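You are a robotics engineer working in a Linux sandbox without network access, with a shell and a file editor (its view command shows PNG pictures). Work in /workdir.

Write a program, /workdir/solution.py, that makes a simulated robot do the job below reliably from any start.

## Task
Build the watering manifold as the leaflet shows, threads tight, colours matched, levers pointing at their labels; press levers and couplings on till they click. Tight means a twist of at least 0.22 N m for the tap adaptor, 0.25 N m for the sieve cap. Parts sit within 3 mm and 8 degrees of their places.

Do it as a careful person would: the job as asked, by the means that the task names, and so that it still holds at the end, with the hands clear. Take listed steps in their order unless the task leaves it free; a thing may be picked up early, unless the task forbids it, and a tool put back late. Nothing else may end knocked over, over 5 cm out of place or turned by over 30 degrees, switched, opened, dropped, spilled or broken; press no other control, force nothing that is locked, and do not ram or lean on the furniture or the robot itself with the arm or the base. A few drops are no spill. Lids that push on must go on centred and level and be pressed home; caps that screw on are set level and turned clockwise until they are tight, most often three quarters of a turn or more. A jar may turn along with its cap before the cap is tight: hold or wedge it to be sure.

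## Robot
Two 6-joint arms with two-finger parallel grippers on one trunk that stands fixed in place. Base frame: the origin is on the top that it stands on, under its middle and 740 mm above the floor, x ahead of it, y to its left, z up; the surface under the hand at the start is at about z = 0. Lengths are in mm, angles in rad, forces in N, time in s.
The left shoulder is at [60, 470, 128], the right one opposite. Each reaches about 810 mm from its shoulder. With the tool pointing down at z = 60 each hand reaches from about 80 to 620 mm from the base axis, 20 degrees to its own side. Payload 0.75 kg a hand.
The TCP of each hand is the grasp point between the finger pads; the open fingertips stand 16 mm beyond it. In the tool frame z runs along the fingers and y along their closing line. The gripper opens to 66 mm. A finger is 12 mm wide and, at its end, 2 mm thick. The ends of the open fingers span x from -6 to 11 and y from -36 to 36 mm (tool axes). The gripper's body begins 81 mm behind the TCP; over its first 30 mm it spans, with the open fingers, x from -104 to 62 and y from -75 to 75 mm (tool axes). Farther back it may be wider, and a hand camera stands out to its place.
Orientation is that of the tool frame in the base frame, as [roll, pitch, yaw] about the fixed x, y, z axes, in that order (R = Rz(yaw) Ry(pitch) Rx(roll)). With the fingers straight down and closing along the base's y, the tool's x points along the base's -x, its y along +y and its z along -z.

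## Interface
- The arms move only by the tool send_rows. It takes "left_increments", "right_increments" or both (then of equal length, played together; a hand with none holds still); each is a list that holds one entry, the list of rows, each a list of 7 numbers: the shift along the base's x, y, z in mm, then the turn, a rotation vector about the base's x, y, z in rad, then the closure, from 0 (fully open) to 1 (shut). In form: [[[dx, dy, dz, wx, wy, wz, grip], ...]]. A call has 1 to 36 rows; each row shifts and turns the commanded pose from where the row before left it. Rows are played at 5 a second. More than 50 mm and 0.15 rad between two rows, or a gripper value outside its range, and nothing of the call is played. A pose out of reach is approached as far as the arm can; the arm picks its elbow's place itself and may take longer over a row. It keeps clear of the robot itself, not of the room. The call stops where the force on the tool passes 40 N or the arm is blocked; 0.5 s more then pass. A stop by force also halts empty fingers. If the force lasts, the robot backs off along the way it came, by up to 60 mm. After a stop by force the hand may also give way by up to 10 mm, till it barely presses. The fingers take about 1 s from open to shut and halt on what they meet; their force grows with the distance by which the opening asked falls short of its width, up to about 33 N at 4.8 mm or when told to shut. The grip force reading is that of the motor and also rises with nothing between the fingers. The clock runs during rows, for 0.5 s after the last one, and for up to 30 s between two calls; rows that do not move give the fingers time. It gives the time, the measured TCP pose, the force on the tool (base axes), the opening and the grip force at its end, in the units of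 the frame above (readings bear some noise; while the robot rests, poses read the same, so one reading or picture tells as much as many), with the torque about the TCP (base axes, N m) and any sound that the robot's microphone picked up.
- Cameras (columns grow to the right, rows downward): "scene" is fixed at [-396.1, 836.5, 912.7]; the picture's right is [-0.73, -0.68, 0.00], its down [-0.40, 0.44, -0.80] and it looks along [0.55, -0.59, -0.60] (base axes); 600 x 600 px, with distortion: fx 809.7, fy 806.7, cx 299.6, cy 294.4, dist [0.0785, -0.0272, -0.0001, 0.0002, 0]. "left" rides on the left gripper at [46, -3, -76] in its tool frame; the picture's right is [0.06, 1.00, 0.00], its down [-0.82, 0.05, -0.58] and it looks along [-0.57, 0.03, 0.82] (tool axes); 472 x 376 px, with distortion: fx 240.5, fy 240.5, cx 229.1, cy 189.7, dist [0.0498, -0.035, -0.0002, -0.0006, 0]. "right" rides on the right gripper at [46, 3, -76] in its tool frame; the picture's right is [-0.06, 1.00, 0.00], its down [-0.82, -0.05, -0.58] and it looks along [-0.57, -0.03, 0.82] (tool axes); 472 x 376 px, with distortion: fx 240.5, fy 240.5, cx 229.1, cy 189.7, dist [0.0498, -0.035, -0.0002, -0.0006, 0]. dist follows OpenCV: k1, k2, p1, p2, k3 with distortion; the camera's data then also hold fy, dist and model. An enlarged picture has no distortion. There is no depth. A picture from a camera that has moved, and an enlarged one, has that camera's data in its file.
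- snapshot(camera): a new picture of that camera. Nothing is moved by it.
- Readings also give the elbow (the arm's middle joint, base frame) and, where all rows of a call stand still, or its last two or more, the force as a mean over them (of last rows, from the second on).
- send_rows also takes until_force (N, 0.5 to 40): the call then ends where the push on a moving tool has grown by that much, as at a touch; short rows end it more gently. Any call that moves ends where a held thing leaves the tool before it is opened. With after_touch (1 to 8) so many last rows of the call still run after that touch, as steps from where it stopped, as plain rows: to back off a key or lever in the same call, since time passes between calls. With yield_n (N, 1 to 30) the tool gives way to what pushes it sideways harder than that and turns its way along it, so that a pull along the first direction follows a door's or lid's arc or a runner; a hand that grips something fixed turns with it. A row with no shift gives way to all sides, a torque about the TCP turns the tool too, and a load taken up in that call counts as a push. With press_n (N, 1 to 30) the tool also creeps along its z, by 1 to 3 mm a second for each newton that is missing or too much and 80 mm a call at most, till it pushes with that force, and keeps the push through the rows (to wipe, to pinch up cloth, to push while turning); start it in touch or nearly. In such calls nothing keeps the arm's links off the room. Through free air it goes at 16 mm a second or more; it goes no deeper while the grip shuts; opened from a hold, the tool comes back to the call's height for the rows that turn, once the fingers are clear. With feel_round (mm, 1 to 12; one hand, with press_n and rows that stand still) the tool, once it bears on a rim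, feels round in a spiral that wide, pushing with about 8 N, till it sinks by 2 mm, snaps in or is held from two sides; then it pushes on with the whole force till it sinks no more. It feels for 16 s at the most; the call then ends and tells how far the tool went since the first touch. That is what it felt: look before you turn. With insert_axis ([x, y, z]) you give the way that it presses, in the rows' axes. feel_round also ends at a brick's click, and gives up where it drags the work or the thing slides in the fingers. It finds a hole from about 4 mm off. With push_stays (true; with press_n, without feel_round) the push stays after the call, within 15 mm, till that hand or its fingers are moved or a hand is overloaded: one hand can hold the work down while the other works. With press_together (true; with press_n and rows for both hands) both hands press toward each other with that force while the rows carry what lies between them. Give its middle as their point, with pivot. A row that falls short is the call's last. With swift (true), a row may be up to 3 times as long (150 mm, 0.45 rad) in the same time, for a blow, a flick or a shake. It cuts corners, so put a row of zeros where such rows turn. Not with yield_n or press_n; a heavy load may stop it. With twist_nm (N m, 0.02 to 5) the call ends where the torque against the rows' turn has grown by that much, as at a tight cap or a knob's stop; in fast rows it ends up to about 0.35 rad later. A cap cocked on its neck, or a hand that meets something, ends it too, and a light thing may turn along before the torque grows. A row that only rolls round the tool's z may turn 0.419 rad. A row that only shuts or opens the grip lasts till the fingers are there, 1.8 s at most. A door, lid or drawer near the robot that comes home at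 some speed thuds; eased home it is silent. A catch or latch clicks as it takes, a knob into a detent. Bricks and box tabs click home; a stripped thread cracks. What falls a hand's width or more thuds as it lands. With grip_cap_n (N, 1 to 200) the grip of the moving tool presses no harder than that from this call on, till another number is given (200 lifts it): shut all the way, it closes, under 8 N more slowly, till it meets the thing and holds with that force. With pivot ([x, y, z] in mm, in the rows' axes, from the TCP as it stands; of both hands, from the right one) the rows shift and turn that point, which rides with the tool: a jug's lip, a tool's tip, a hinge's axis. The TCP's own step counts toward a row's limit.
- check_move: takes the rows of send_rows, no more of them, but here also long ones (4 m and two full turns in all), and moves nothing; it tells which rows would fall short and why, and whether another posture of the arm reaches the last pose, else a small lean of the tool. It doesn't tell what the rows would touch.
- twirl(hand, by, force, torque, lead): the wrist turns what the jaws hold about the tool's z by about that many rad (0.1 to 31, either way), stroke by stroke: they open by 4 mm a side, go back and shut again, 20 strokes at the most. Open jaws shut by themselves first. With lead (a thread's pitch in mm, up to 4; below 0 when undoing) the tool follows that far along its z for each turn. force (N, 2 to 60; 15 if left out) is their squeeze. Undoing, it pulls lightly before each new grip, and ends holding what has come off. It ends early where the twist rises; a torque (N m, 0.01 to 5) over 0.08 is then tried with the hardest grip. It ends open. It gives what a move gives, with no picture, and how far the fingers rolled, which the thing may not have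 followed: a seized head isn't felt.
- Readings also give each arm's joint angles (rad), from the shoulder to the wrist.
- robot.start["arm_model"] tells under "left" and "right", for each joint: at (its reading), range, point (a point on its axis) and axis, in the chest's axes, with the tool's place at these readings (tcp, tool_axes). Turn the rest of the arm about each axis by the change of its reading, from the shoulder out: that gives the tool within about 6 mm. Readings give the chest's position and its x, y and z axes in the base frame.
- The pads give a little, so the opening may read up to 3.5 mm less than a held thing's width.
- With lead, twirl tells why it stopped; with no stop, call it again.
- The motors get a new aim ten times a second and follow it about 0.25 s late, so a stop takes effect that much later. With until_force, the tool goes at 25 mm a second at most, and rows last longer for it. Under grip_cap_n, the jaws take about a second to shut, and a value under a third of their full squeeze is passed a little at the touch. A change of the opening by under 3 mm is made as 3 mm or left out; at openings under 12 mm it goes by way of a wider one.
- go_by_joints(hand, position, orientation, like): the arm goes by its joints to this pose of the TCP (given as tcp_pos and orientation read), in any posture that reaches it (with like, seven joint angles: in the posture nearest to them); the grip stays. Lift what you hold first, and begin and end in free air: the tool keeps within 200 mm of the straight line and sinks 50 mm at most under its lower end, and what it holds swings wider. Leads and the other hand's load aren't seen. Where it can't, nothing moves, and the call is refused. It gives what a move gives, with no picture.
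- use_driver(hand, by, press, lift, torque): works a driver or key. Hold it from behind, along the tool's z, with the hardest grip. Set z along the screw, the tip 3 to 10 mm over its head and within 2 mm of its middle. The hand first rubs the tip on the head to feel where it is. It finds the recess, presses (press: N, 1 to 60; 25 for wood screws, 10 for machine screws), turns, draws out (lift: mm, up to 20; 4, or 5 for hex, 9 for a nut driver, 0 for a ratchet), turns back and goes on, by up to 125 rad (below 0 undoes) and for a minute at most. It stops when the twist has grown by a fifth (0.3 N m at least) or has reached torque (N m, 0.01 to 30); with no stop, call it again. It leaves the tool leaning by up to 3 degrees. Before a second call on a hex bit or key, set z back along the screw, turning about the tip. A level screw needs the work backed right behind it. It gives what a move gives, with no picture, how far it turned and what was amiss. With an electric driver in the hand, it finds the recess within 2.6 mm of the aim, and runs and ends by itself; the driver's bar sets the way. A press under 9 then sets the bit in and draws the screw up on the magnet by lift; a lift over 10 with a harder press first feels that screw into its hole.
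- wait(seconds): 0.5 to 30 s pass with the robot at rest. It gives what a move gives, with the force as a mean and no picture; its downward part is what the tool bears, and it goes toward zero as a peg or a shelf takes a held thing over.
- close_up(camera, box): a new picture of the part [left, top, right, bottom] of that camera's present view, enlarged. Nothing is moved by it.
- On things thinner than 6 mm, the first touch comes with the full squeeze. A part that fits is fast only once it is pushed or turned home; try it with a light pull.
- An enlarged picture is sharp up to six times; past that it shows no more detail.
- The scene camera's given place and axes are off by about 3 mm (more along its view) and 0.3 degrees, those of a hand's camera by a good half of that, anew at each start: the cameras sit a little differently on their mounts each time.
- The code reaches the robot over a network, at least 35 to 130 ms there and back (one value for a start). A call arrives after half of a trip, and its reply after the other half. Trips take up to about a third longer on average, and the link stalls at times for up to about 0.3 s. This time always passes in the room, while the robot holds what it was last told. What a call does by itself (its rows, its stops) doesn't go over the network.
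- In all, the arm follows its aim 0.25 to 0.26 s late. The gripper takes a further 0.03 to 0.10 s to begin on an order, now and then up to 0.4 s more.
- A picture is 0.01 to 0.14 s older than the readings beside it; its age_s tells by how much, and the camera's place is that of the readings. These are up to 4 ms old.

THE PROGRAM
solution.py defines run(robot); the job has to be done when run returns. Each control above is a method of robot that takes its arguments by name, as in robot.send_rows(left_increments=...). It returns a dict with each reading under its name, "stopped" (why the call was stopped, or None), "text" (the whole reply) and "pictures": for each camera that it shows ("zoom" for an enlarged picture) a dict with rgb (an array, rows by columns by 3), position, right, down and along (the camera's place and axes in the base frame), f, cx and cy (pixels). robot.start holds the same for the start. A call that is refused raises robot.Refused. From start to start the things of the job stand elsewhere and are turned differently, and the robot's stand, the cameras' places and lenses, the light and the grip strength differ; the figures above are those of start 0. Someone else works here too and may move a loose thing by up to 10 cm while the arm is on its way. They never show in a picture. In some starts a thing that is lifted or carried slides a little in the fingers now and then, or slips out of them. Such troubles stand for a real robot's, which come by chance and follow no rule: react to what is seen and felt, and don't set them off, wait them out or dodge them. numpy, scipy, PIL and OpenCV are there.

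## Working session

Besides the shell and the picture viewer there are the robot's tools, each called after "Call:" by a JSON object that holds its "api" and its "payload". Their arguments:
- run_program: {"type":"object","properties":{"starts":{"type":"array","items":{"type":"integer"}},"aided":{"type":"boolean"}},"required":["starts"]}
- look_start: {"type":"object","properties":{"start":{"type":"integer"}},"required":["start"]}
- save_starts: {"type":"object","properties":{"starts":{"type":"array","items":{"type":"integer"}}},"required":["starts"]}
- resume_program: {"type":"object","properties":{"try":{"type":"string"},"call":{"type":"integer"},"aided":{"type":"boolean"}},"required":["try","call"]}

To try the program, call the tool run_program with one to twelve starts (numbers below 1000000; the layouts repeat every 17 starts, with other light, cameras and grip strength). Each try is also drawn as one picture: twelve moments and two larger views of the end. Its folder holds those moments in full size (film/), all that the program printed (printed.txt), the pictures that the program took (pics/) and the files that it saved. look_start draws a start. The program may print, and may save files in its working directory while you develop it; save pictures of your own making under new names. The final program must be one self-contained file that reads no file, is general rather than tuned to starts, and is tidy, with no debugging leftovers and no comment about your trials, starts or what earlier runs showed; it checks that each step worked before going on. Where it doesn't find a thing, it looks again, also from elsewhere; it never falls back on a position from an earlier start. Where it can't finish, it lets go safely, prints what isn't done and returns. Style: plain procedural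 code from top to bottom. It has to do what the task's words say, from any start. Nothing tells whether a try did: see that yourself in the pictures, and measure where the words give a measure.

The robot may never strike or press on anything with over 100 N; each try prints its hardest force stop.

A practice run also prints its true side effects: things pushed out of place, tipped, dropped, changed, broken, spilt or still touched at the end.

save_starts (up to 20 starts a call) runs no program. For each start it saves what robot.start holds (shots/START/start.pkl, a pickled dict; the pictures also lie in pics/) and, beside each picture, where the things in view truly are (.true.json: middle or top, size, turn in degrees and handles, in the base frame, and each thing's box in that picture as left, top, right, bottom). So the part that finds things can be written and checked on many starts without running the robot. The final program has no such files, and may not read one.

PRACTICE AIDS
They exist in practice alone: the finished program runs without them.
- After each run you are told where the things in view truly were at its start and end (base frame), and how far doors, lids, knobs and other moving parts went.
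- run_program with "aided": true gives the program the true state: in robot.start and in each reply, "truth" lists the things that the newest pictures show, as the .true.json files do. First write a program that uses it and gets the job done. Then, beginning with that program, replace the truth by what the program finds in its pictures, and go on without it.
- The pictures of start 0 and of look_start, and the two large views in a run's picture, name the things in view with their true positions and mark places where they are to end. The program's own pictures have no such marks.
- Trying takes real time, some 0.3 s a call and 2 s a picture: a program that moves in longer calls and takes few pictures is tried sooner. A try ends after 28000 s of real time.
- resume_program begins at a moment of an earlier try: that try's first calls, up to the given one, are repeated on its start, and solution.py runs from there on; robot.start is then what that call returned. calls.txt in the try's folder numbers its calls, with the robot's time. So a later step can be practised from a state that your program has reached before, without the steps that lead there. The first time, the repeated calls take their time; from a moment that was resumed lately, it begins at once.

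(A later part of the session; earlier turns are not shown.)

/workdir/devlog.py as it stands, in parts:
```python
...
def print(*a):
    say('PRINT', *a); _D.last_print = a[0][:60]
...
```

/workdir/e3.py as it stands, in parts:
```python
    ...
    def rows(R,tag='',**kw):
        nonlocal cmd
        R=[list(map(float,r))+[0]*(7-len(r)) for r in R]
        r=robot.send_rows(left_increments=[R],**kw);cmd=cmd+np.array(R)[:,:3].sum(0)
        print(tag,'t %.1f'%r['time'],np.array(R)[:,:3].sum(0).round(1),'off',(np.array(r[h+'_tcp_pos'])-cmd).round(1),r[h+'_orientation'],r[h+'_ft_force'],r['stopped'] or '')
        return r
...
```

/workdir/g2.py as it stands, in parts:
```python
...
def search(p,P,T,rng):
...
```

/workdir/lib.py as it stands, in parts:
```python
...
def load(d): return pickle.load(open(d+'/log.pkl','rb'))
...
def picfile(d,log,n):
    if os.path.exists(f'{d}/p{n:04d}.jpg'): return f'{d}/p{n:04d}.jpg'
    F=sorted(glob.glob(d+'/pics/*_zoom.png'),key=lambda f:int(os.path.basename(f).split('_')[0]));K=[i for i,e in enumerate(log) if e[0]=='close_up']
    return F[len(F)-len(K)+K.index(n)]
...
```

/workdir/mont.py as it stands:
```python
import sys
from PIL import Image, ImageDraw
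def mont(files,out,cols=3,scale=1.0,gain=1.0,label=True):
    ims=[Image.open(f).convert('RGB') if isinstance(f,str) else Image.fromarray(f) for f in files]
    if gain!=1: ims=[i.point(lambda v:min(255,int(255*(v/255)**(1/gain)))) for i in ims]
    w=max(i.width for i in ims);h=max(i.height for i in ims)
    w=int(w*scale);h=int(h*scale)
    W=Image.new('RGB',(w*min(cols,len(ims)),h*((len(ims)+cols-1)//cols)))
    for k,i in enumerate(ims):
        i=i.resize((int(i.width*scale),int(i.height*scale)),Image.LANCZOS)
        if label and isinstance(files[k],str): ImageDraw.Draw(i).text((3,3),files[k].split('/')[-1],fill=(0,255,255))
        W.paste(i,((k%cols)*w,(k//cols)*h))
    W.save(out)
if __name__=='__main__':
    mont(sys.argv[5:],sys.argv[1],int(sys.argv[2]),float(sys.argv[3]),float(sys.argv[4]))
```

```bash
cd /workdir; export OMP_NUM_THREADS=1; cat a11.py; python3 a11.py 022 2>&1 | cut -c1-260 | head -150; cat a4.py
```

```text
import sys,glob,re
for f in sorted(glob.glob(f'runs/{sys.argv[1]}_start*/say.txt')):
    out=[];cur=None
    for l in open(f):
        w=l.split()
        if len(w)<3: continue
        if w[2]=='DROP':
            cur=[w[0][1:],w[3][2:-2],'@'+','.join('%.0f'%float(x) for x in l.split('board')[1].strip(' []\n').split())];out.append(cur)
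        elif cur is None: continue
        elif w[2]=='note_part': cur.append('[%s %s up%s %s]'%(w[3][2:5],','.join('%.0f'%float(x) for x in l.split('[')[2].split(']')[0].split()),'%.1f'%float(l.split('[')[3].split(']')[0].split()[2]),w[-1]))
        elif w[2]=='PRINT' and 'dropped' not in l:
            t=l.split(':',1)[-1].strip();t=re.sub(r'the (sieve|cap|valve|adaptor|lever|coupling) ','',t)[:26]
            if cur[-1].endswith(t): continue
            cur.append(w[0][1:]+':'+t)
        elif w[2]=='GIVE': cur.append('GIVEUP');cur=None
        elif w[2]=='sight_seated' and 'None' not in l: cur.append('OK');cur=None
        elif w[2]=='CRASH': cur.append('CRASH')
    print(f[5:16])
    for c in out: print('  ',' '.join(c)[:330])
022_start0/
022_start1/
   130 sieve @-67,170,105 [sie 140,-5,13 up0.0 0.9] [val 114,19,11 up-0.0 0.71] OK
   221 cap @24,235,131 [cap 403,191,13 up1.0 0.91]
   239 cap @-36,268,113 [cap 278,200,15 up1.0 0.88] 324:doesn't go onto its seat GIVEUP
   902 valve @-28,-5,99 [val 180,-47,12 up-1.0 0.81] 929:is no longer where it was [val 113,21,10 up-0.0 0.58] 970:is no longer where it was [val 151,20,10 up0.0 0.63] 1010:is no longer where it was [val 116,-11,9 up0.0 0.6] 1030:is no longer where it was [val
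   1556 adaptor @-230,151,88 [val 129,3,9 up0.0 0.55] OK
   2614 lever @84,-369,129 [lev 437,-510,7 up1.0 0.91]
   2634 lever @51,-226,91 [lev 404,-354,7 up1.0 0.94] [cou 356,-333,15 up-0.0 0.97] OK
   2696 lever @-54,-149,90 [lev 257,-292,7 up1.0 0.96] 2839:doesn't go onto its seat GIVEUP
022_start10
   153 sieve @-16,382,63 [sie 312,336,11 up-0.0 0.72]
   187 sieve @-70,371,100 [sie 441,307,14 up0.0 0.99] OK
   283 cap @-2,373,100 [cap 398,434,13 up1.0 0.83]
   307 cap @-0,176,119 [cap 372,525,15 up1.0 0.77] 358:no clear way for the left  452:doesn't go onto its seat GIVEUP
   865 valve @-54,-49,99 [val 237,113,9 up0.1 0.58] 881:no way is clear to take th GIVEUP
   894 adaptor @-51,68,133
   947 adaptor @-36,39,104 OK
   1489 cap @-180,221,89 OK
   1952 coupling @-241,-137,98 [cou -31,-109,19 up-0.0 0.91] [cou 141,-213,15 up-0.0 0.75] 1967:is no longer where it was [cou 143,-211,15 up-0.0 0.8] OK
   2086 coupling @-243,42,64 [cap 207,170,17 up1.0 0.73] [cou 122,-1,26 up1.0 0.81] OK
   2165 coupling @22,-281,105 [cou 425,-327,16 up0.0 0.97]
   2185 coupling @33,-284,90 [cou 364,-461,15 up-0.0 0.93] OK
   2287 coupling @-330,-109,90 [cou -28,-240,17 up-0.0 0.57] OK
022_start12
   126 sieve @1,179,116 [sie 147,284,14 up0.0 0.89]
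   166 sieve @16,284,72 [sie 306,267,14 up-0.0 0.81] OK
   398 valve @-253,227,82 [val 49,304,10 up0.0 0.63] OK
   1239 adaptor @-5,104,134 [ada 299,203,40 up1.0 0.78] [val 399,300,10 up0.0 0.63] OK
   1458 lever @-77,5,90 [lev 262,-58,21 up0.0 0.94] 1480:no way is clear to take th GIVEUP
   1495 lever @-151,-206,87 [lev 165,-270,8 up1.0 1.0]
   1514 lever @-143,-224,88 [lev 159,-264,8 up1.0 0.98] 1655:doesn't go onto its seat GIVEUP
   2429 lever @-65,96,87 [lev 261,60,21 up-1.0 0.84] 2471:is no longer where it was [lev 398,322,12 up-0.0 0.56] 2492:is no longer where it was [lev 396,320,12 up-0.0 0.61] 2520:is no longer where it was [lev 396,320,11 up0.0 0.58] 2567:is no longer where it w
   2745 coupling @73,-123,178 [cou 481,-29,15 up-0.0 0.97] OK
   2979 coupling @-64,-58,122 [lev 299,-175,8 up1.0 0.99] [lev 262,-54,24 up0.2 0.64] [lev 408,323,10 up-1.0 0.65] [cou -48,-209,17 up-0.0 0.85] 3087:the right arm stopped: out 3091:no clear way for the left  OK
   3197 coupling @-42,-215,92 [cou 238,-211,16 up0.0 0.91] [lev 300,-165,9 up1.0 0.99] OK
022_start14
   324 valve @0,-35,101 [val 410,161,9 up0.2 0.79]
   362 valve @-1,-33,101 [val 441,103,12 up-1.0 0.85] OK
   427 valve @50,-15,158 [val 425,106,10 up0.0 0.61]
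   456 valve @57,-2,115 [val 459,94,11 up-1.0 1.0] 494:no way is clear to take th GIVEUP
   945 adaptor @-0,95,105 [val 176,99,12 up-1.0 0.9] [ada 499,355,20 up0.0 0.58] [val 410,162,10 up0.2 0.76]
   1013 adaptor @2,99,130 [ada 444,196,20 up0.0 0.82] OK
   1230 lever @31,-239,88 [lev 406,-187,7 up1.0 0.92]
   1251 lever @-67,-98,92 [lev 212,-44,8 up1.0 0.94] 1415:doesn't go onto its seat GIVEUP
   2204 lever @-206,-210,82 [cou 257,-198,14 up-0.0 0.97] [val 166,116,12 up-1.0 0.65] [lev 90,-148,10 up0.0 0.69] 2235:the fingers closed to 41.1 [lev 92,-151,8 up-0.0 0.6] 2254:is no longer where it was [lev 92,-151,6 up-0.0 0.59] 2457:doesn't go onto its se
   3162 lever @-94,-261,91 [lev 315,-191,11 up0.0 0.88] OK
   3264 coupling @-228,-109,72 [lev 98,76,7 up1.0 0.98] [cou 31,-95,15 up-0.0 0.58] [lev 174,76,6 up1.0 0.95] 3278:is no longer where it was [cou 29,-96,15 up0.0 0.59] 3289:is no longer where it was [cou 29,-96,14 up-0.0 0.57] 3301:is no longer where it was [c
   3420 coupling @-68,-73,174 [lev 175,75,9 up1.0 0.79] [val 410,161,9 up0.2 0.95] [val 168,110,13 up-1.0 0.69] [cou 245,-169,13 up0.0 0.99] [lev 98,75,8 up1.0 0.85] 3540:no coupling of the blue ou GIVEUP
022_start15
   141 sieve @37,304,70 [sie 398,289,13 up0.0 0.99]
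   177 sieve @74,243,90 [sie 545,416,14 up-0.0 0.93] OK
   301 cap @-0,177,119 [val 166,163,13 up1.0 1.0] [cou 373,-73,16 up0.0 0.91] 412:no cap is to be seen [lev 405,-735,9 up0.0 0.56] 570:no cap is to be seen [lev 411,-715,9 up-0.0 0.57] 653:no cap is to be seen [lev 380,-713,9 up-0.0 0.57] 734:no cap is to be s
   977 valve @48,-28,97 [val 374,72,10 up0.0 0.68]
   1007 valve @-209,92,81 1029:is no longer where it was [val 374,74,11 up0.0 0.56] 1052:is no longer where it was [val 375,74,10 up0.0 0.57] 1076:is no longer where it was [val 372,73,11 up0.0 0.62] [val -48,275,12 up-1.0 0.62] 1135:is no longer where it was 
   1489 adaptor @-90,208,93 [ada 150,329,19 up0.0 0.57] OK
   1666 adaptor @14,80,124 [val 378,269,10 up0.0 0.57] OK
   2082 coupling @157,-326,105 [cou 454,-351,14 up-0.0 0.91] 2109:no way is clear to take th GIVEUP
   2341 lever @-90,64,92 [lev 151,102,9 up-0.0 0.79]
   2380 lever @-181,77,46 [lev 122,197,7 up1.0 1.0] OK
   2465 coupling @-188,118,88 [cou 197,284,15 up-0.0 0.84]
   2485 coupling @41,266,87 [cou 353,270,16 up0.0 0.84] 2500:the hand doesn't get down  OK
022_start3/
   147 sieve @-69,415,67 [sie 221,256,13 up0.0 0.98]
   177 sieve @-74,364,95 [sie 321,154,14 up-0.0 0.93] OK
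   269 cap @-10,201,129 [cap 275,107,15 up1.0 0.68] 282:is no longer where it was [cap 268,98,5 up-1.0 0.7] 306:no way is clear to take th GIVEUP
   323 valve @8,305,120 [val 356,248,12 up1.0 0.97]
   343 valve @-26,147,118 [cap 274,112,13 up1.0 0.71] [val 234,49,27 up-1.0 0.96] OK
   795 adaptor @-0,97,104 [ada 274,-63,37 up0.2 0.58]
   834 adaptor @-191,165,89 [ada 116,49,24 up1.0 0.85] OK
   1331 lever @-111,-48,89 [lev 91,-248,7 up1.0 0.82]
   1355 lever @-140,13,91 [lev 139,-171,7 up1.0 0.98] OK
   1517 lever @-54,-125,88 [lev 245,-278,8 up1.0 0.69] 1536:no way is clear to take th GIVEUP
   1592 coupling @0,95,140 [ada 273,-64,37 up0.2 0.63] [cap 274,112,14 up-1.0 0.7] [cou 249,57,30 up0.0 0.66]
   1633 coupling @-132,313,130 [cou 43,69,26 up1.0 0.69] OK
   1723 coupling @-65,9,171 [lev 236,-277,8 up1.0 0.72] [cou 270,-155,40 up0.4 0.78] [lev 242,-272,21 up-1.0 1.0] 1741:no way is clear to take th GIVEUP
022_start4/
   367 valve @-76,279,78 [val 251,256,10 up0.0 0.8] OK
   812 adaptor @-67,125,100 OK
   1029 adaptor @-34,275,88 OK
   3106 lever @-92,-61,88 [lev 212,-245,23 up-0.0 0.86]
   3157 lever @-206,244,93 [lev 99,102,8 up1.0 1.0] OK
   3234 lever @-63,-150,89 [lev 271,-315,7 up1.0 0.98]
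   3274 lever @-155,73,90 [lev 117,-41,7 up1.0 0.72] OK
   3469 coupling @-28,119,130 [cou 122,95,16 up-0.0 0.87] 3528:the hand doesn't get down  OK
   3611 coupling @-207,-25,133 [cou 8,-123,16 up0.0 0.7] OK
022_start7/
   148 sieve @61,429,75 [sie 335,601,11 up-0.0 0.64]
   179 sieve @-162,48,62 [cou 96,31,14 up-0.0 0.92] [sie 130,103,14 up-0.0 0.79] OK
   271 cap @72,335,101 [cap 375,386,14 up1.0 0.64]
   290 cap @63,310,131 [cap 402,467,16 up1.0 0.61] 375:doesn't go onto its seat GIVEUP
   836 cap @89,243,70 [cap 393,302,27 up0.0 0.55] OK
   1000 adaptor @-12,-22,129 OK
   1340 adaptor @-75,241,94 [cap 393,302,29 up0.0 0.82] [ada 251,343,18 up-0.0 0.58] [ada 38,-84,18 up-0.0 0.61] 1460:is no longer where it was [ada 252,342,19 up-0.0 0.56] [ada 38,-84,18 up-0.0 0.61] 1608:is no longer where it was [ada 251,343,18 up-0.0 0.61]
   2424 lever @-45,-135,91 [cou 178,-167,15 up0.0 0.8] [lev 235,-96,10 up0.0 0.94]
   2457 lever @-164,-90,57 [cap 393,302,28 up0.0 0.89] [ada 251,343,18 up-0.0 0.57] [lev 149,-34,10 up-0.0 0.58] 2554:is no longer where it was [lev 148,-33,9 up0.0 0.59] 2646:is no longer where it was [lev 149,-34,9 up-0.0 0.59] 2738:is no longer where it was
from lib import *
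import sys
def fits2(items,out='v/m1.png',cols=4,scale=.8,gain=1.3):
    ims=[];cache={}
    for d,n in items:
        if d not in cache: cache={d:(load(d),devload(d))}
        log,D=cache[d]
        v=getview(d,log,n);F=[f for f in D['fits'] if f['n']==n];im=v['rgb'].astype(np.uint8)
        last={}
        for f in F: last[str(f['key'])[:30]]=f
        for f in last.values(): im=drawfit(v,fat([(f['key'],0)])[0][0],f['place'],fat(f['others']),im)
        cv2.putText(im,f"{d.split('start')[1]}:{n} "+' '.join('%.2f'%f['share'] for f in last.values()),(3,14),0,.5,(0,255,255),1)
        im=drawcover(v,im,v['hand'])
        ims.append(cv2.resize(im,(376,376)) if im.shape[0]==600 else im)
    mont(ims,out,cols,scale,gain)
if __name__=='__main__':
    fits2([(f'runs/{sys.argv[1]}_start'+a.split(':')[0],int(a.split(':')[1])) for a in sys.argv[2:]])
```

```bash
cd /workdir; python3 -c "
import pickle
r=pickle.load(open('runs/022_start0/exp.pkl','rb'))
print(len(r))
for k,t in r[:6]: print(k,t[:600])
"; free -m; df -h . | tail -1; du -sh runs
```

```text
252
('left', -2.2, 25, np.float64(-1.4)) left hand would fall short: row 17, 18, 19, 20, 21, 22, 23, 24, 25, 26, 27, 28, 29, 30, 31, 32, 33, 34, 35 (row 17: the arm would meet the robot's body; short by 7.0 mm and 0.0 rad; no clear posture reaches the last pose from here)
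('left', -2.2, 25, np.float64(-1.0499999999999998)) left hand would fall short: row 16, 17, 18, 19, 20, 21, 22, 23, 24, 25, 26, 27, 28, 29, 30, 31, 32, 33, 34, 35 (row 16: the arm would meet the robot's body; short by 4.0 mm and 0.0 rad; no clear posture reaches the last pose from here)
('left', -2.2, 25, np.float64(-0.7)) left hand would fall short: row 20, 21, 22, 23, 24, 25, 26, 27, 28, 29, 30, 31, 32, 33, 34, 35 (row 20: the arm would meet the robot's body; short by 6.0 mm and 0.0 rad; no clear posture reaches the last pose from here)
('left', -2.2, 25, np.float64(-0.35)) left hand would fall short: row 22, 23, 24, 25, 26, 27, 28, 29, 30, 31, 32, 33, 34, 35 (row 22: the arm would meet the robot's body; short by 5.0 mm and 0.0 rad; no clear posture reaches the last pose from here)
('left', -2.2, 25, np.float64(0.0)) left hand would fall short: row 26, 27, 28, 29, 30, 31, 32, 33, 34, 35 (row 26: the arm would meet the robot's body; short by 5.0 mm and 0.0 rad; no clear posture reaches the last pose from here)
('left', -2.2, 25, np.float64(0.35)) left hand would fall short: row 23, 24, 25, 26, 27, 28, 29, 30, 31, 32, 33, 34, 35 (row 23: the arm would meet the robot's body; short by 5.0 mm and 0.0 rad; no clear posture reaches the last pose from here)
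               total        used        free      shared  buff/cache   available
Mem:            3984         411        3223          13         626        3573
Swap:              0           0           0
/dev/vda        252G  8.1G   74G  10% /
5.9G	runs
```

```bash
cd /workdir; python3 -c "
import pickle,re,numpy as np
r=pickle.load(open('runs/022_start0/exp.pkl','rb'))
R=np.arange(235,95,-4)
from collections import defaultdict
T=defaultdict(list)
for (h,az,z,yaw),t in r:
    m=re.search(r'\(row (\d+): ([^;]*); short by ([\d.]+)',t)
    T[h,round(az,1),z].append('%4d%s'%(R[int(m[1])-1]+float(m[3]),'b' if 'body' in m[2] else '?') if m else '  -- ')
for k,v in T.items(): print(k,''.join(v))
print(set(re.search(r'\(row \d+: ([^;]*)',t)[1] for k,t in r if '(row' in t))
"
```

```text
('left', -2.2, 25)  178b 179b 165b 156b 140b 152b 171b 180b 176b
('left', -2.2, 55)  173b 170b 158b 151b 134b 141b 161b 172b 170b
('left', -1.2, 25)  172b 168b 160b 146b 135b 152b 168b 171b 167b
('left', -1.2, 55)  163b 156b 150b 136b 124b 140b 157b 163b 160b
('left', -0.7, 25)  181b 183b 170b 150b 137b 154b 173b 183b 179b
('left', -0.7, 55)  174b 172b 157b 139b 127b 142b 161b 173b 173b
('left', -0.3, 25)  175b 180b 173b 155b 138b 147b 161b 178b 178b
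('left', -0.3, 55)  168b 170b 162b 143b 128b 136b 150b 165b 170b
('left', 0.3, 25)  180b 179b 163b 145b 138b 155b 174b 181b 176b
('left', 0.3, 55)  174b 169b 151b 134b 129b 144b 163b 173b 171b
('left', 0.7, 25)  180b 183b 175b 156b 138b 149b 169b 182b 181b
('left', 0.7, 55)  174b 175b 164b 145b 130b 137b 156b 172b 175b
('left', 1.2, 25)  165b 169b 168b 151b 134b 147b 160b 164b 170b
('left', 1.2, 55)  159b 162b 156b 140b 124b 137b 152b 155b 161b
('right', 2.2, 25)  175b 179b 171b 151b 141b 155b 164b 178b 177b
('right', 2.2, 55)  171b 172b 160b 141b 134b 151b 159b 169b 173b
('right', 1.2, 25)  167b 171b 169b 152b 135b 146b 160b 167b 172b
('right', 1.2, 55)  160b 162b 156b 141b 124b 136b 152b 156b 163b
('right', 0.7, 25)  180b 183b 174b 155b 137b 150b 170b 183b 181b
('right', 0.7, 55)  173b 173b 162b 143b 128b 139b 157b 172b 174b
('right', 0.3, 25)  179b 179b 161b 148b 138b 155b 173b 180b 175b
('right', 0.3, 55)  171b 165b 150b 136b 129b 144b 162b 171b 168b
('right', -0.3, 25)  177b 182b 175b 155b 138b 145b 164b 180b 181b
('right', -0.3, 55)  171b 172b 163b 144b 130b 134b 151b 170b 174b
('right', -0.7, 25)  182b 183b 169b 149b 138b 156b 176b 184b 180b
('right', -0.7, 55)  175b 172b 157b 137b 130b 145b 164b 175b 174b
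('right', -1.2, 25)  170b 164b 161b 146b 134b 152b 167b 170b 164b
('right', -1.2, 55)  162b 156b 151b 137b 124b 141b 157b 163b 159b
{"the arm would meet the robot's body"}
```

```bash
cd /workdir; export OMP_NUM_THREADS=1; grep -h note_part runs/022_start*/say.txt | wc -l; for s in 1 3 4 7 10 12 14 15; do grep -E "note_part" runs/022_start$s/say.txt | grep -E "cap|lever" | sed "s/^/$s /" | cut -c1-140; done | head -80
```

```text
237
1 [226 289s] note_part ('cap', 'plain') [402.79 191.1   13.13] up [ 0. -0.  1.] 0.91
1 [244 313s] note_part ('cap', 'plain') [278.02 200.26  15.41] up [0. 0. 1.] 0.88
1 [1760 2004s] note_part ('cap', 'plain') [324.61 173.28  13.94] up [0. 0. 1.] 0.83
1 [2619 3284s] note_part ('lever', 'blue') [ 437.49 -509.67    7.45] up [0. 0. 1.] 0.91
1 [2642 3311s] note_part ('lever', 'blue') [ 403.58 -354.19    7.02] up [0. 0. 1.] 0.94
1 [2704 3375s] note_part ('lever', 'orange') [ 256.8  -291.63    7.37] up [0. 0. 1.] 0.96
1 [3891 4506s] note_part ('cap', 'plain') [324.87 173.55  14.55] up [0. 0. 1.] 0.84
1 [3899 4514s] note_part ('lever', 'orange') [ 204.56 -124.02    7.95] up [ 0. -0.  1.] 0.57
1 [4077 4757s] note_part ('lever', 'orange') [ 203.34 -119.62    7.72] up [ 0.  0. -1.] 0.58
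3 [274 335s] note_part ('cap', 'plain') [274.58 106.94  14.51] up [-0. -0.  1.] 0.68
3 [306 374s] note_part ('cap', 'plain') [267.61  97.86   4.52] up [ 0.09 -0.09 -0.99] 0.7
3 [357 437s] note_part ('cap', 'plain') [274.16 112.41  13.46] up [-0.  0.  1.] 0.71
3 [478 568s] note_part ('cap', 'plain') [273.97 112.47  13.94] up [-0. -0.  1.] 0.94
3 [1340 1701s] note_part ('lever', 'red') [  91.35 -248.24    6.78] up [-0. -0.  1.] 0.82
3 [1363 1727s] note_part ('lever', 'red') [ 138.71 -170.99    6.95] up [-0. -0.  1.] 0.98
3 [1536 1907s] note_part ('lever', 'orange') [ 245.33 -277.71    7.96] up [ 0. -0.  1.] 0.69
3 [1617 2021s] note_part ('cap', 'plain') [273.88 112.15  13.92] up [ 0.  0. -1.] 0.7
3 [1733 2164s] note_part ('lever', 'orange') [ 236.41 -277.08    8.11] up [-0. -0.  1.] 0.72
3 [1741 2174s] note_part ('lever', 'orange') [ 241.81 -272.23   20.51] up [ 0. -0. -1.] 1.0
4 [1354 1727s] note_part ('lever', 'orange') [421.53 761.55  11.02] up [-0.  1.  0.] 0.57
4 [3123 4258s] note_part ('lever', 'red') [ 211.94 -245.     22.75] up [ 0.1   0.99 -0.01] 0.86
4 [3166 4314s] note_part ('lever', 'red') [ 99.48 102.27   7.87] up [-0.   -0.01  1.  ] 1.0
4 [3243 4396s] note_part ('lever', 'yellow') [ 271.08 -314.59    6.51] up [0. 0. 1.] 0.98
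4 [3282 4438s] note_part ('lever', 'yellow') [117.1  -41.18   6.55] up [-0.  0.  1.] 0.72
7 [279 347s] note_part ('cap', 'plain') [375.46 386.02  14.11] up [-0.  0.  1.] 0.64
7 [295 363s] note_part ('cap', 'plain') [402.07 467.28  16.04] up [ 0. -0.  1.] 0.61
7 [853 837s] note_part ('cap', 'plain') [393.41 301.94  27.19] up [-1.    0.    0.01] 0.55
7 [1365 1424s] note_part ('cap', 'plain') [392.7  301.81  28.54] up [-1.   -0.    0.01] 0.82
7 [1725 1997s] note_part ('lever', 'yellow') [146.38 -93.21   8.42] up [0. 0. 1.] 0.79
7 [2442 3061s] note_part ('lever', 'yellow') [235.08 -96.43  10.09] up [ 0.14 -0.99  0.01] 0.94
7 [2493 3127s] note_part ('cap', 'plain') [393.14 302.32  28.19] up [-1.  0.  0.] 0.89
7 [2551 3225s] note_part ('lever', 'yellow') [148.62 -34.45   9.59] up [ 0. -1. -0.] 0.58
7 [2643 3379s] note_part ('lever', 'yellow') [148.44 -33.48   9.11] up [0. 1. 0.] 0.59
7 [2736 3539s] note_part ('lever', 'yellow') [148.78 -34.31   9.46] up [-0. -1. -0.] 0.59
7 [2828 3687s] note_part ('lever', 'yellow') [148.71 -34.74   9.75] up [-0. -1. -0.] 0.62
7 [2919 3834s] note_part ('lever', 'yellow') [148.91 -34.46   9.22] up [ 0. -1. -0.] 0.61
10 [292 336s] note_part ('cap', 'plain') [398.16 434.25  13.25] up [ 0. -0.  1.] 0.83
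10 [344 393s] note_part ('cap', 'plain') [371.8  524.85  15.37] up [0. 0. 1.] 0.77
10 [1284 1384s] note_part ('cap', 'plain') [375.88 251.18  11.63] up [-0.  0. -1.] 0.66
10 [1464 1601s] note_part ('cap', 'plain') [375.18 243.52  14.34] up [ 0. -0.  1.] 0.71
10 [2096 2329s] note_part ('cap', 'plain') [207.3  169.83  17.33] up [-0.  0.  1.] 0.73
12 [1480 1796s] note_part ('lever', 'yellow') [262.49 -58.16  21.06] up [ 0.15 -0.99  0.  ] 0.94
12 [1503 1823s] note_part ('lever', 'orange') [ 165.18 -269.62    8.13] up [-0.  0.  1.] 1.0
12 [1522 1846s] note_part ('lever', 'orange') [ 159.15 -264.11    7.77] up [ 0. -0.  1.] 0.98
12 [2449 2697s] note_part ('lever', 'red') [260.82  60.05  20.95] up [ 0.01  0.03 -1.  ] 0.84
12 [2490 2757s] note_part ('lever', 'red') [397.84 322.45  12.16] up [ 0.    1.   -0.01] 0.56
12 [2518 2796s] note_part ('lever', 'red') [395.95 319.94  11.64] up [-0. -1. -0.] 0.61
12 [2546 2836s] note_part ('lever', 'red') [396.31 320.17  11.44] up [-0.  1.  0.] 0.58
12 [2622 2934s] note_part ('lever', 'red') [408.22 322.73   9.78] up [ 0. -0. -1.] 0.62
12 [2679 3011s] note_part ('lever', 'red') [405.98 322.15  11.67] up [ 0. -0.  1.] 0.62
12 [2726 3088s] note_part ('lever', 'red') [406.81 322.3   10.94] up [ 0. -0.  1.] 0.62
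12 [2984 3414s] note_part ('lever', 'orange') [ 299.2  -175.07    7.73] up [ 0. -0.  1.] 0.99
12 [2991 3429s] note_part ('lever', 'yellow') [261.72 -53.92  24.25] up [0.07 0.98 0.17] 0.64
12 [3025 3479s] note_part ('lever', 'red') [407.71 322.63  10.27] up [ 0. -0. -1.] 0.65
12 [3206 3732s] note_part ('lever', 'orange') [ 300.27 -164.75    8.8 ] up [0. 0. 1.] 0.99
14 [1239 1506s] note_part ('lever', 'orange') [ 406.38 -187.27    6.99] up [-0. -0.  1.] 0.92
14 [1262 1534s] note_part ('lever', 'orange') [211.7  -43.96   7.78] up [0. 0. 1.] 0.94
14 [2228 2461s] note_part ('lever', 'blue') [  90.44 -147.82   10.26] up [0. 1. 0.] 0.69
14 [2252 2497s] note_part ('lever', 'blue') [  91.82 -151.35    7.66] up [ 0. -1. -0.] 0.6
14 [2270 2527s] note_part ('lever', 'blue') [  91.76 -150.64    5.67] up [ 0. -1. -0.] 0.59
14 [3179 3416s] note_part ('lever', 'red') [ 314.76 -190.59   10.8 ] up [-0.  1.  0.] 0.88
14 [3274 3544s] note_part ('lever', 'blue') [97.69 75.99  6.7 ] up [0. 0. 1.] 0.98
14 [3276 3544s] note_part ('lever', 'orange') [174.28  75.83   6.18] up [-0.  0.  1.] 0.95
14 [3429 3762s] note_part ('lever', 'orange') [174.63  74.88   8.59] up [ 0. -0.  1.] 0.79
14 [3459 3806s] note_part ('lever', 'blue') [97.73 74.9   7.78] up [0. 0. 1.] 0.85
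15 [545 772s] note_part ('lever', 'orange') [ 405.1  -734.7     8.68] up [ 0. -1.  0.] 0.56
15 [623 904s] note_part ('lever', 'orange') [ 410.57 -715.27    8.93] up [ 0. -1. -0.] 0.57
15 [702 1033s] note_part ('lever', 'orange') [ 380.36 -713.13    9.32] up [-0.  1. -0.] 0.57
15 [2366 3231s] note_part ('lever', 'red') [151.24 101.88   8.55] up [ 0.  1. -0.] 0.79
15 [2388 3256s] note_part ('lever', 'red') [121.56 197.37   7.05] up [-0. -0.  1.] 1.0
```

```bash
cd /workdir; export OMP_NUM_THREADS=1; cat > b1.py <<'E'
from lib import *
import sys
ims=[];cache={}
for a in sys.argv[2:]:
    s,n=map(int,a.split(':'));d=f'runs/{sys.argv[1]}_start{s}'
    if d not in cache: cache={d:load(d)}
    log=cache[d]
    while log[n][0]!='close_up': n-=1
    im=cv2.imread(picfile(d,log,n))[:,:,::-1].copy();cv2.putText(im,f'{s}:{n}',(3,14),0,.5,(0,255,255),1);ims.append(cv2.resize(im,(376,376)) if im.shape[0]==600 else im)
mont(ims,'v/m1.png',4,.8,1.5)
E
python3 b1.py 022 1:226 1:244 1:1760 3:274 3:306 3:478 7:279 7:295 7:853 10:292 10:344 10:1284 10:1464 10:2096 7:1365 3:1617
```

```text
(no output)
```

View /workdir/v/m1.png

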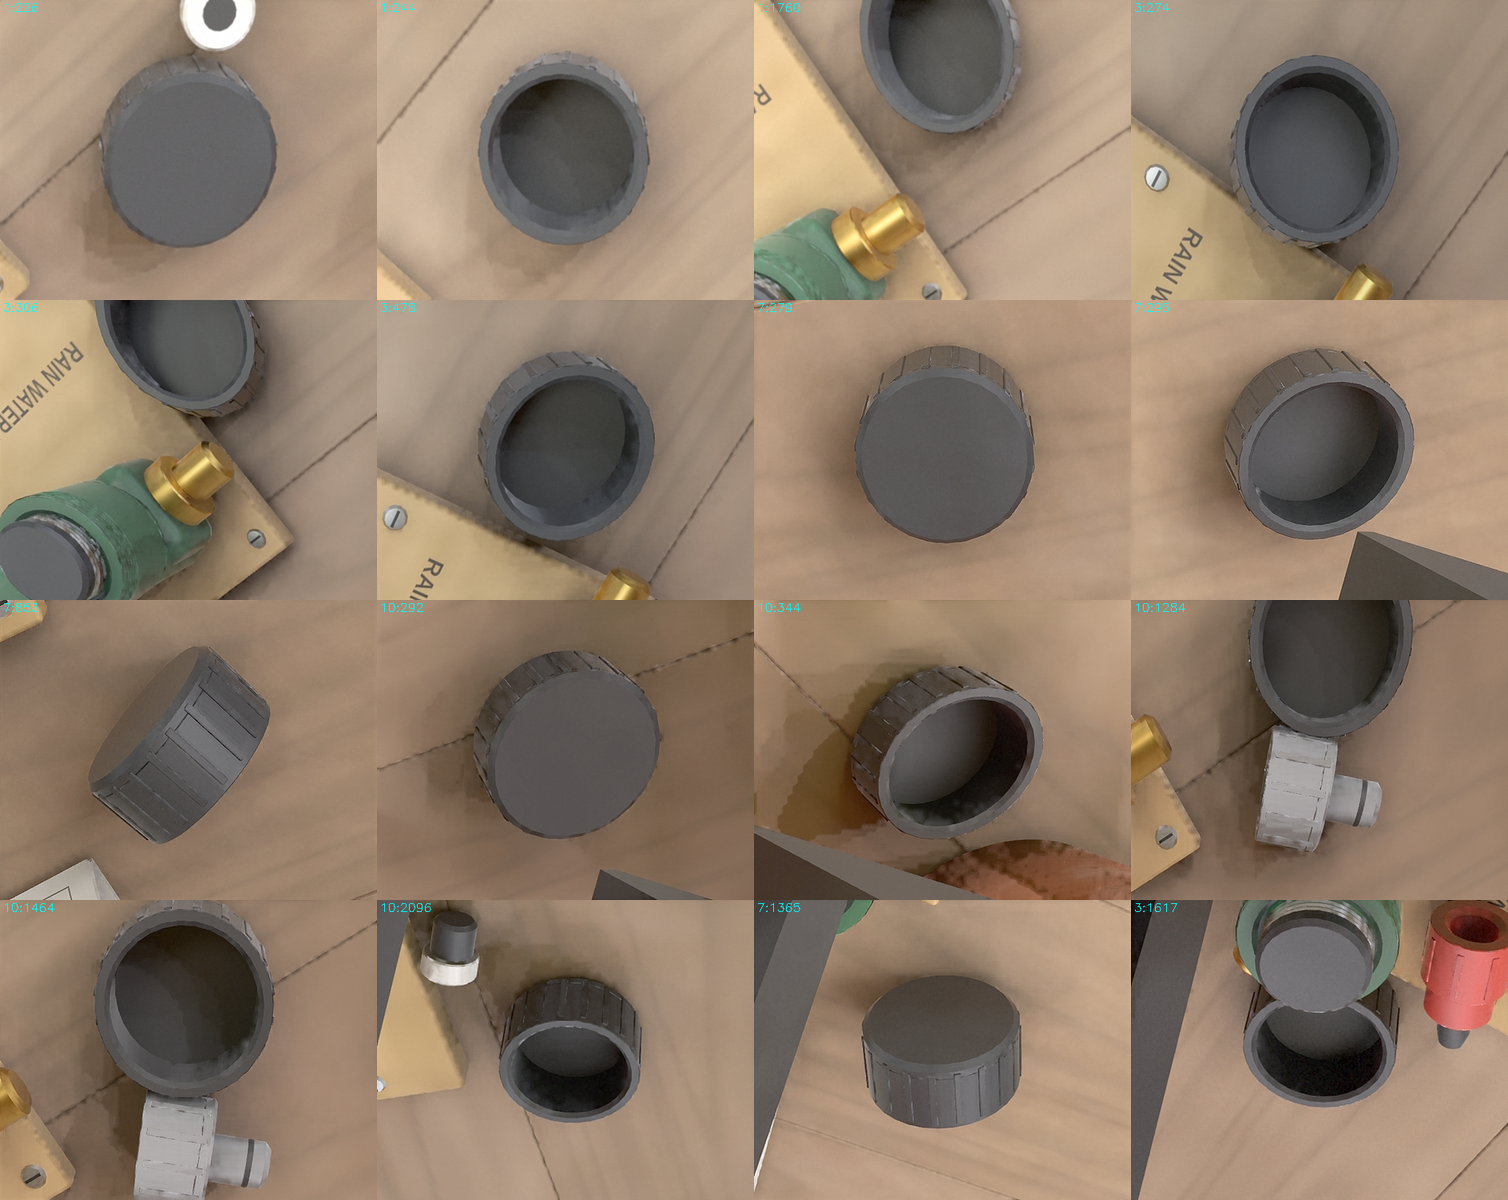

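```bash
cd /workdir; export OMP_NUM_THREADS=1; python3 b1.py 022 1:2619 1:2704 1:3899 1:4077 3:1536 3:1741 4:3123 7:2442 7:2551 12:1480 12:1522 12:2449 12:2490 14:1262 14:2228 14:2252 14:3179 15:2366 15:545 4:1354
```

```text
(no output)
```

View /workdir/v/m1.png

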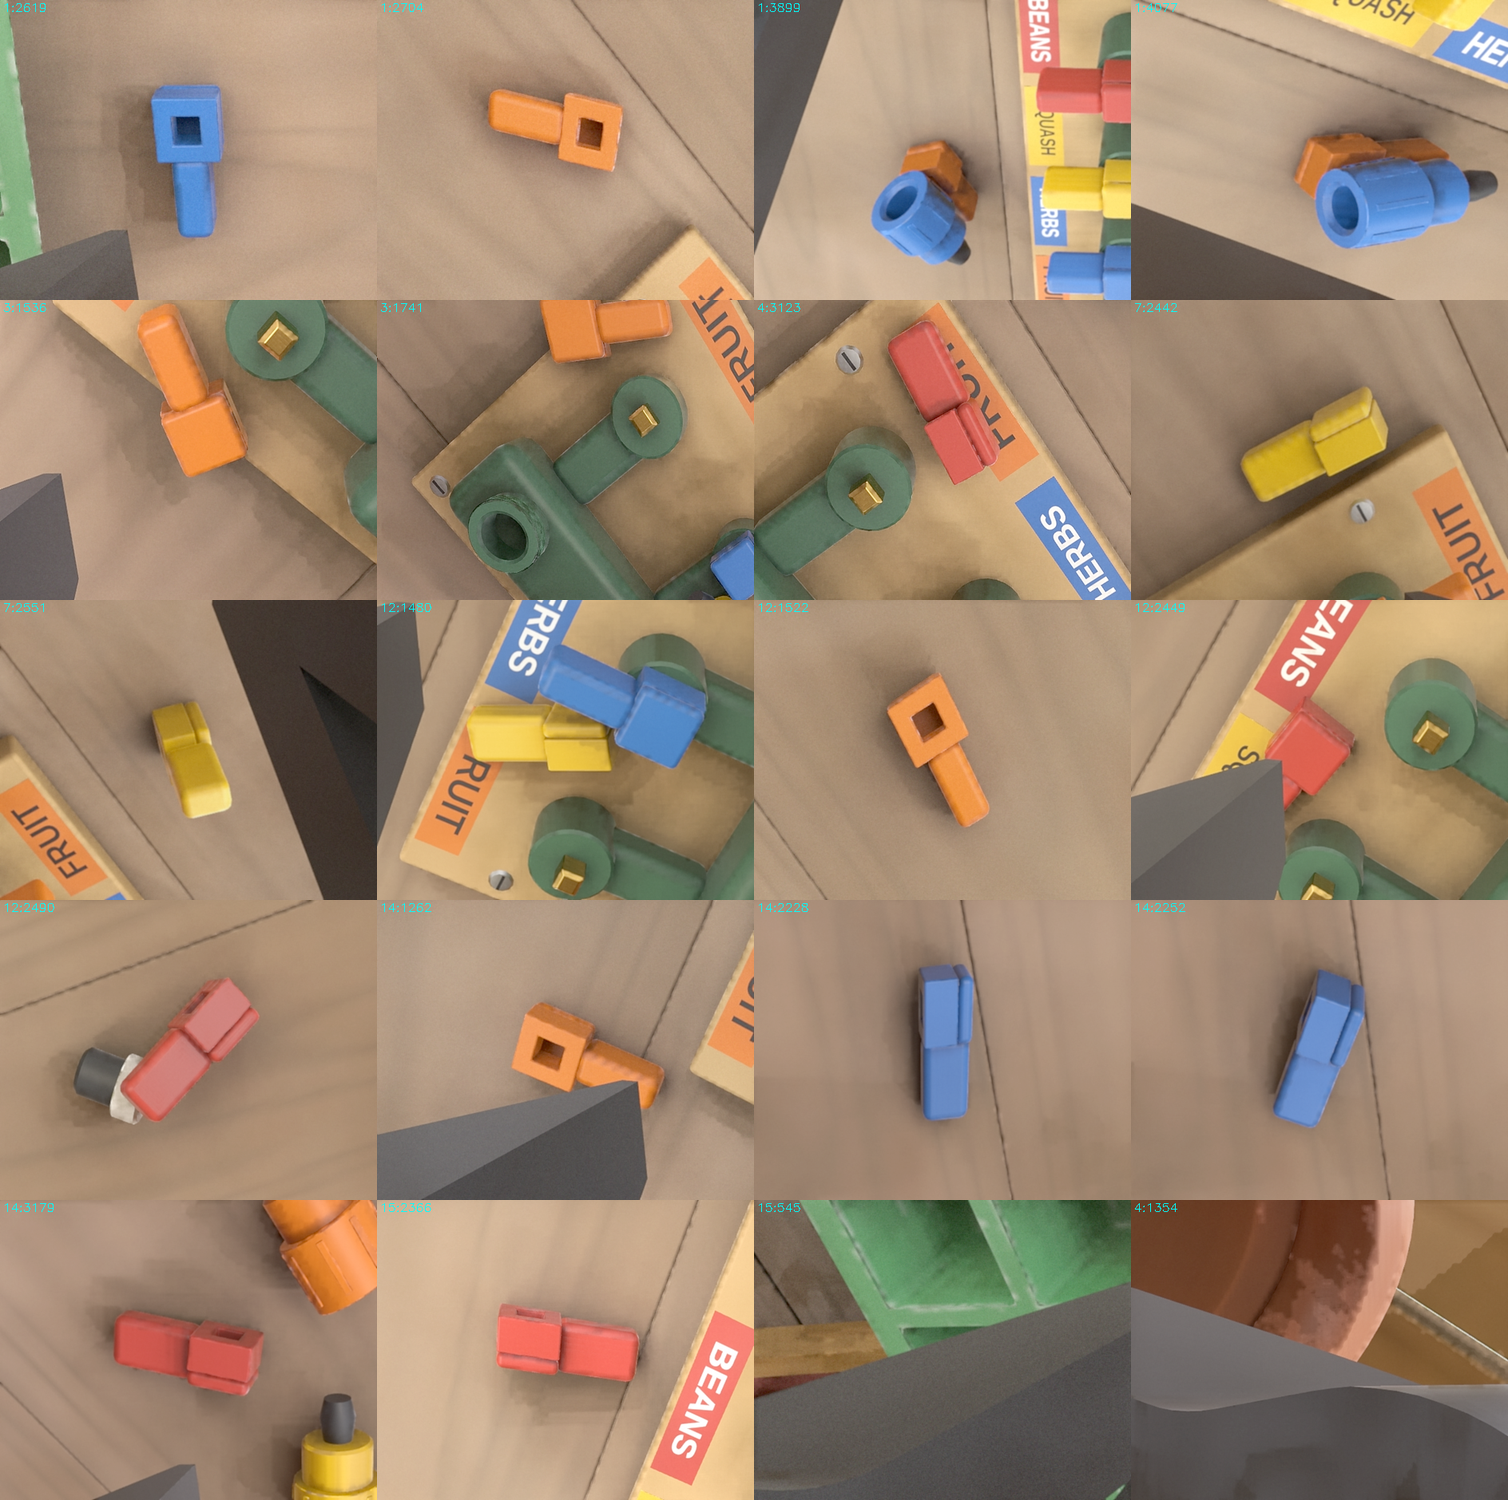

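```bash
cd /workdir; for f in runs/021_start*/say.txt runs/019_start*/say.txt; do grep -n -B4 -A6 "slipped\|thud" $f | cut -c1-220 | sed "s#^#${f:5:11} #" ; done | head -90; grep -c . runs/021_start*/say.txt; grep -h PRINT runs/021_start*/say.txt | cut -d' ' -f4- | sed 's/.*: //' | sort | uniq -c
```

```text
runs/021_start17/say.txt:272
runs/021_start19/say.txt:290
runs/021_start20/say.txt:288
runs/021_start21/say.txt:376
runs/021_start24/say.txt:131
runs/021_start25/say.txt:258
runs/021_start30/say.txt:270
runs/021_start31/say.txt:317
runs/021_start32/say.txt:344
runs/021_start33/say.txt:265
      8 The manifold is built.
      1 adaptor of the yellow outlet, adaptor of the red outlet, lever of the blue outlet, lever of the orange outlet, lever of the yellow outlet, lever of the red outlet, coupling of the blue outlet, coupling of the orange outlet, coupling of the yellow outlet, coupling of the red outlet
      1 coupling of the red outlet
     24 no clear way for the left arm
      3 out of reach
      2 the adaptor is no longer where it was
      1 the cap is no longer where it was
      7 the coupling is no longer where it was
      1 the hand doesn't get down to the lever
      3 the held thing left the tool; the commanded pose is now the measured one
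      1 the lever doesn't go onto its seat
      1 the sieve is no longer where it was
      2 the valve is not seen as it should be in the hand
      1 the valve is not seen on its seat
```

```bash
cd /workdir; for f in runs/021_start*/say.txt; do grep -B3 -A7 "PRINT.*left the tool" $f | cut -c1-200 | sed "s#^#${f:9:7} #" ; echo; done | grep . ; python3 - <<'E'
import pickle,glob,numpy as np
np.set_printoptions(precision=1,suppress=True,linewidth=200)
for d in sorted(glob.glob('runs/021_start*')):
    try: log=pickle.load(open(d+'/log.pkl','rb'))
    except Exception: continue
    for n,e in enumerate(log):
        if 'left the tool' in str(e[2].get('stopped')):
            h=list(e[1])[0].split('_')[0];rows=np.array(e[1][h+'_increments'][0]);p=next(x[2] for x in log[n-1::-1] if 'time' in x[2] and h+'_tcp_pos' in x[2])
            print(d,n,h,len(rows),'rows; t',e[2]['time']-p['time'],'from',p[h+'_tcp_pos'],'to',e[2][h+'_tcp_pos'],'planned',rows[:,:3].sum(0),'w',p[h+'_grip_width'],e[2][h+'_grip_width'],e[2].get('heard'))
            print(e[2]['text'][:400])
E
```

```text
start20 [1256 1737s] pick left [132.59 -18.65  15.72] w 28.3 q [-1.18  0.43  1.85 -0.89  0.75 -1.41]
start20 [1258 1739s] look_in_hand   False [11.06  0.   17.66] [-0.79  0.   -0.61] 0.19
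start20 [1259 1740s]    !! stopped in row 1 (left hand): the held thing left the tool; the commanded pose is now the measured one
start20 [1259 1740s] PRINT coupling of the red outlet: the left arm stopped: stopped in row 1 (left hand): the held thing left the tool; the commanded pose is now the measured one
start20 [1267 1754s] note_part ('coupling', 'red') [118.44   8.93  16.29] up [-1.  0.  0.] 0.93
start20 [1267 1754s] recover []
start20 [1267 1754s] choose ===== coupling of the red outlet [105.23 -12.29  16.23] {'left': [-0.25, 0.25], 'right': [0.0, -0.25, 0.25]}
start20 [1267 1754s] plan_move left [100.  50.   0.] tips 0 q [-1.08  0.42  2.04 -1.16  1.02  2.32]
start20 [1276 1770s] pick left [105.51 -13.64  15.7 ] w 28.9 q [-1.26  0.36  1.96 -0.95  0.62 -1.47]
start20 [1278 1772s] look_in_hand   True [ 9.9   1.2  17.85] [-0.79 -0.   -0.61] 0.97
start20 [1280 1780s] look_in_hand   False [ 9.9   1.2  17.85] [-0.79 -0.   -0.61] 0.13
start20 [1281 1781s]    !! stopped in row 1 (left hand): the held thing left the tool; the commanded pose is now the measured one
start20 [1281 1781s] PRINT coupling of the red outlet: the left arm stopped: stopped in row 1 (left hand): the held thing left the tool; the commanded pose is now the measured one
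start20 [1288 1790s] note_part ('coupling', 'red') [99.75 50.52 24.85] up [-0.    0.01  1.  ] 0.96
start20 [1288 1790s] recover []
start20 [1288 1790s] choose ===== coupling of the red outlet [99.72 50.67 -0.15] {'left': [-0.25, 0.25], 'right': [0.0, -0.25, 0.25]}
start20 [1299 1806s] pick left [99.3  51.1   0.23] w 28.9 q [-1.37  0.34  1.84 -0.27  0.93 -1.68]
start20 [1301 1808s] look_in_hand   True [-4.12  0.7  22.6 ] [ 0.24  0.   -0.97] 0.73
start20 [1303 1811s] look_in_hand   True [-4.54  0.08 22.2 ] [ 0.25 -0.   -0.97] 0.71
start20 [1305 1813s] look_in_hand   True [-4.41  0.53 22.32] [ 0.24  0.   -0.97] 0.76
start32 [1570 1840s] pick right [101.38  50.36   1.9 ] w 28.7 q [1.43 0.72 1.16 0.17 1.29 1.34]
start32 [1572 1841s] look_in_hand   True [-2.76  0.47 21.8 ] [ 0.23 -0.01 -0.97] 0.81
start32 [1573 1843s]    !! stopped in row 6 (right hand): the held thing left the tool; the commanded pose is now the measured one
start32 [1573 1843s] PRINT coupling of the yellow outlet: the right arm stopped: stopped in row 6 (right hand): the held thing left the tool; the commanded pose is now the measured one
start32 [1581 1856s] note_part ('coupling', 'yellow') [93.32  1.43 12.89] up [-1. -0. -0.] 0.83
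start32 [1581 1856s] recover []
start32 [1581 1856s] choose ===== coupling of the yellow outlet [103.93  24.07  12.91] {'left': [0.0, -0.25, 0.25], 'right': [-0.25, 0.25]}
start32 [1581 1856s] plan_move left [147.64  64.39  15.1 ] tips 1 q [-1.4   0.6   1.44  0.01  1.46 -1.  ]
start32 [1588 1866s] pick left [99.94 24.01 11.46] w 28.4 q [-1.35  0.48  1.66 -0.42  0.97 -2.36]
start32 [1590 1867s] look_in_hand   True [-10.96   0.2    0.2 ] [ 0.92 -0.01  0.39] 0.85
start32 [1592 1872s] look_in_hand   True [-11.45   1.1    0.32] [ 0.92 -0.01  0.39] 0.98
runs/021_start20 1259 left 31 rows; t 1.599999999999909 from [139.7, -0.4, 48.5] to [140.2, -0.5, 52.0] planned [-19.6  64.7  -9.3] w 29.4 0.0 None
time: 1740.3
left_tcp_pos: [140.2, -0.5, 52.0]
left_orientation: [-3.127, -0.639, -2.278]
left_ft_force: [0.6, 0.2, 0.6]
left_moment: [-0.06, -0.04, 0.05]
left_grip_width: 0.0
left_gripper_force: 25.3
left_joint angles: [1.182, 0.372, 0.0, 1.817, 0.82, 0.799, 1.504]
left_elbow: [121.9, 318.0, 386.2]
right_tcp_pos: [302.9, -469.2, 288.3]
right_orientation: [-3.138, 0.026, 3.14]
right_ft_force: [2.8
runs/021_start20 1281 left 3 rows; t 1.400000000000091 from [99.3, 62.1, 53.3] to [102.4, 61.5, 53.4] planned [  0.3  -0.6 -29.8] w 28.9 0.0 None
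time: 1781.0
left_tcp_pos: [102.4, 61.5, 53.4]
left_orientation: [3.137, 0.888, 0.574]
left_ft_force: [1.8, 0.2, 1.0]
left_moment: [-0.02, 0.0, 0.03]
left_grip_width: 0.0
left_gripper_force: 25.9
left_joint angles: [1.082, 0.333, 0.0, 2.025, 1.098, 1.049, -2.201]
left_elbow: [132.2, 334.1, 392.1]
right_tcp_pos: [304.3, -467.8, 285.8]
right_orientation: [3.138, 0.005, -3.135]
right_ft_force: [0.7, 
runs/021_start32 1573 right 12 rows; t 2.3999999999998636 from [102.2, 52.1, 53.6] to [176.6, 56.2, 134.2] planned [205.2 -13.   97.3] w 28.7 0.0 None
time: 1843.3
left_tcp_pos: [313.8, 471.9, 287.5]
left_orientation: [3.119, 0.07, -3.129]
left_ft_force: [-0.6, 0.6, -0.6]
left_moment: [0.01, 0.02, 0.01]
left_grip_width: 42.0
left_gripper_force: 0.1
left_joint angles: [0.012, -0.374, 0.0, 1.752, -0.024, 1.696, 0.021]
left_elbow: [5.9, 471.1, 429.1]
right_tcp_pos: [176.6, 56.2, 134.2]
right_orientation: [3.112, -0.15, 2.794]
right_ft_force: [-1.3,
```

```bash
cd /workdir; export OMP_NUM_THREADS=1; python3 a4.py 021 20:1258 20:1278 20:1280 32:1572; grep -h "look_in_hand   False" runs/021_start*/say.txt | cut -c1-120;  grep -c "look_in_hand" runs/021_start*/say.txt
```

```text
[1399 1985s] look_in_hand   False [11.19 -0.95 17.53] [-0.79 -0.   -0.61] 0.58
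[1490 2115s] look_in_hand   False [10.09 -0.54 19.56] [-0.78 -0.01 -0.62] 0.43
[1258 1739s] look_in_hand   False [11.06  0.   17.66] [-0.79  0.   -0.61] 0.19
[1280 1780s] look_in_hand   False [ 9.9   1.2  17.85] [-0.79 -0.   -0.61] 0.13
[1284 1757s] look_in_hand   False [12.42  1.14 17.23] [-0.8  0.  -0.6] 0.33
[1362 1863s] look_in_hand   False [10.98 -0.55 21.26] [-0.78 -0.   -0.62] 0.71
[1305 1810s] look_in_hand   False [11.73  0.51 17.7 ] [-0.79  0.01 -0.61] 0.39
[1399 1942s] look_in_hand   False [12.21 -0.24 20.06] [-0.79  0.01 -0.61] 0.58
[362 470s] look_in_hand   False [-0.53  0.52 31.53] [ 0. -0. -1.] 0.62
[398 506s] look_in_hand   False [-0.24  0.45 31.7 ] [-0.01 -0.   -1.  ] 0.62
[1517 1863s] look_in_hand   False [11.38  0.73 21.24] [-0.79 -0.   -0.61] 0.54
[1266 1567s] look_in_hand   False [11.02 -0.97 18.67] [-0.79  0.   -0.61] 0.52
[1441 1778s] look_in_hand   False [10.48 -0.09 17.51] [-0.79  0.   -0.62] 0.57
runs/021_start17/say.txt:73
runs/021_start19/say.txt:79
runs/021_start20/say.txt:79
runs/021_start21/say.txt:110
runs/021_start24/say.txt:24
runs/021_start25/say.txt:72
runs/021_start30/say.txt:74
runs/021_start31/say.txt:76
runs/021_start32/say.txt:95
runs/021_start33/say.txt:73
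```

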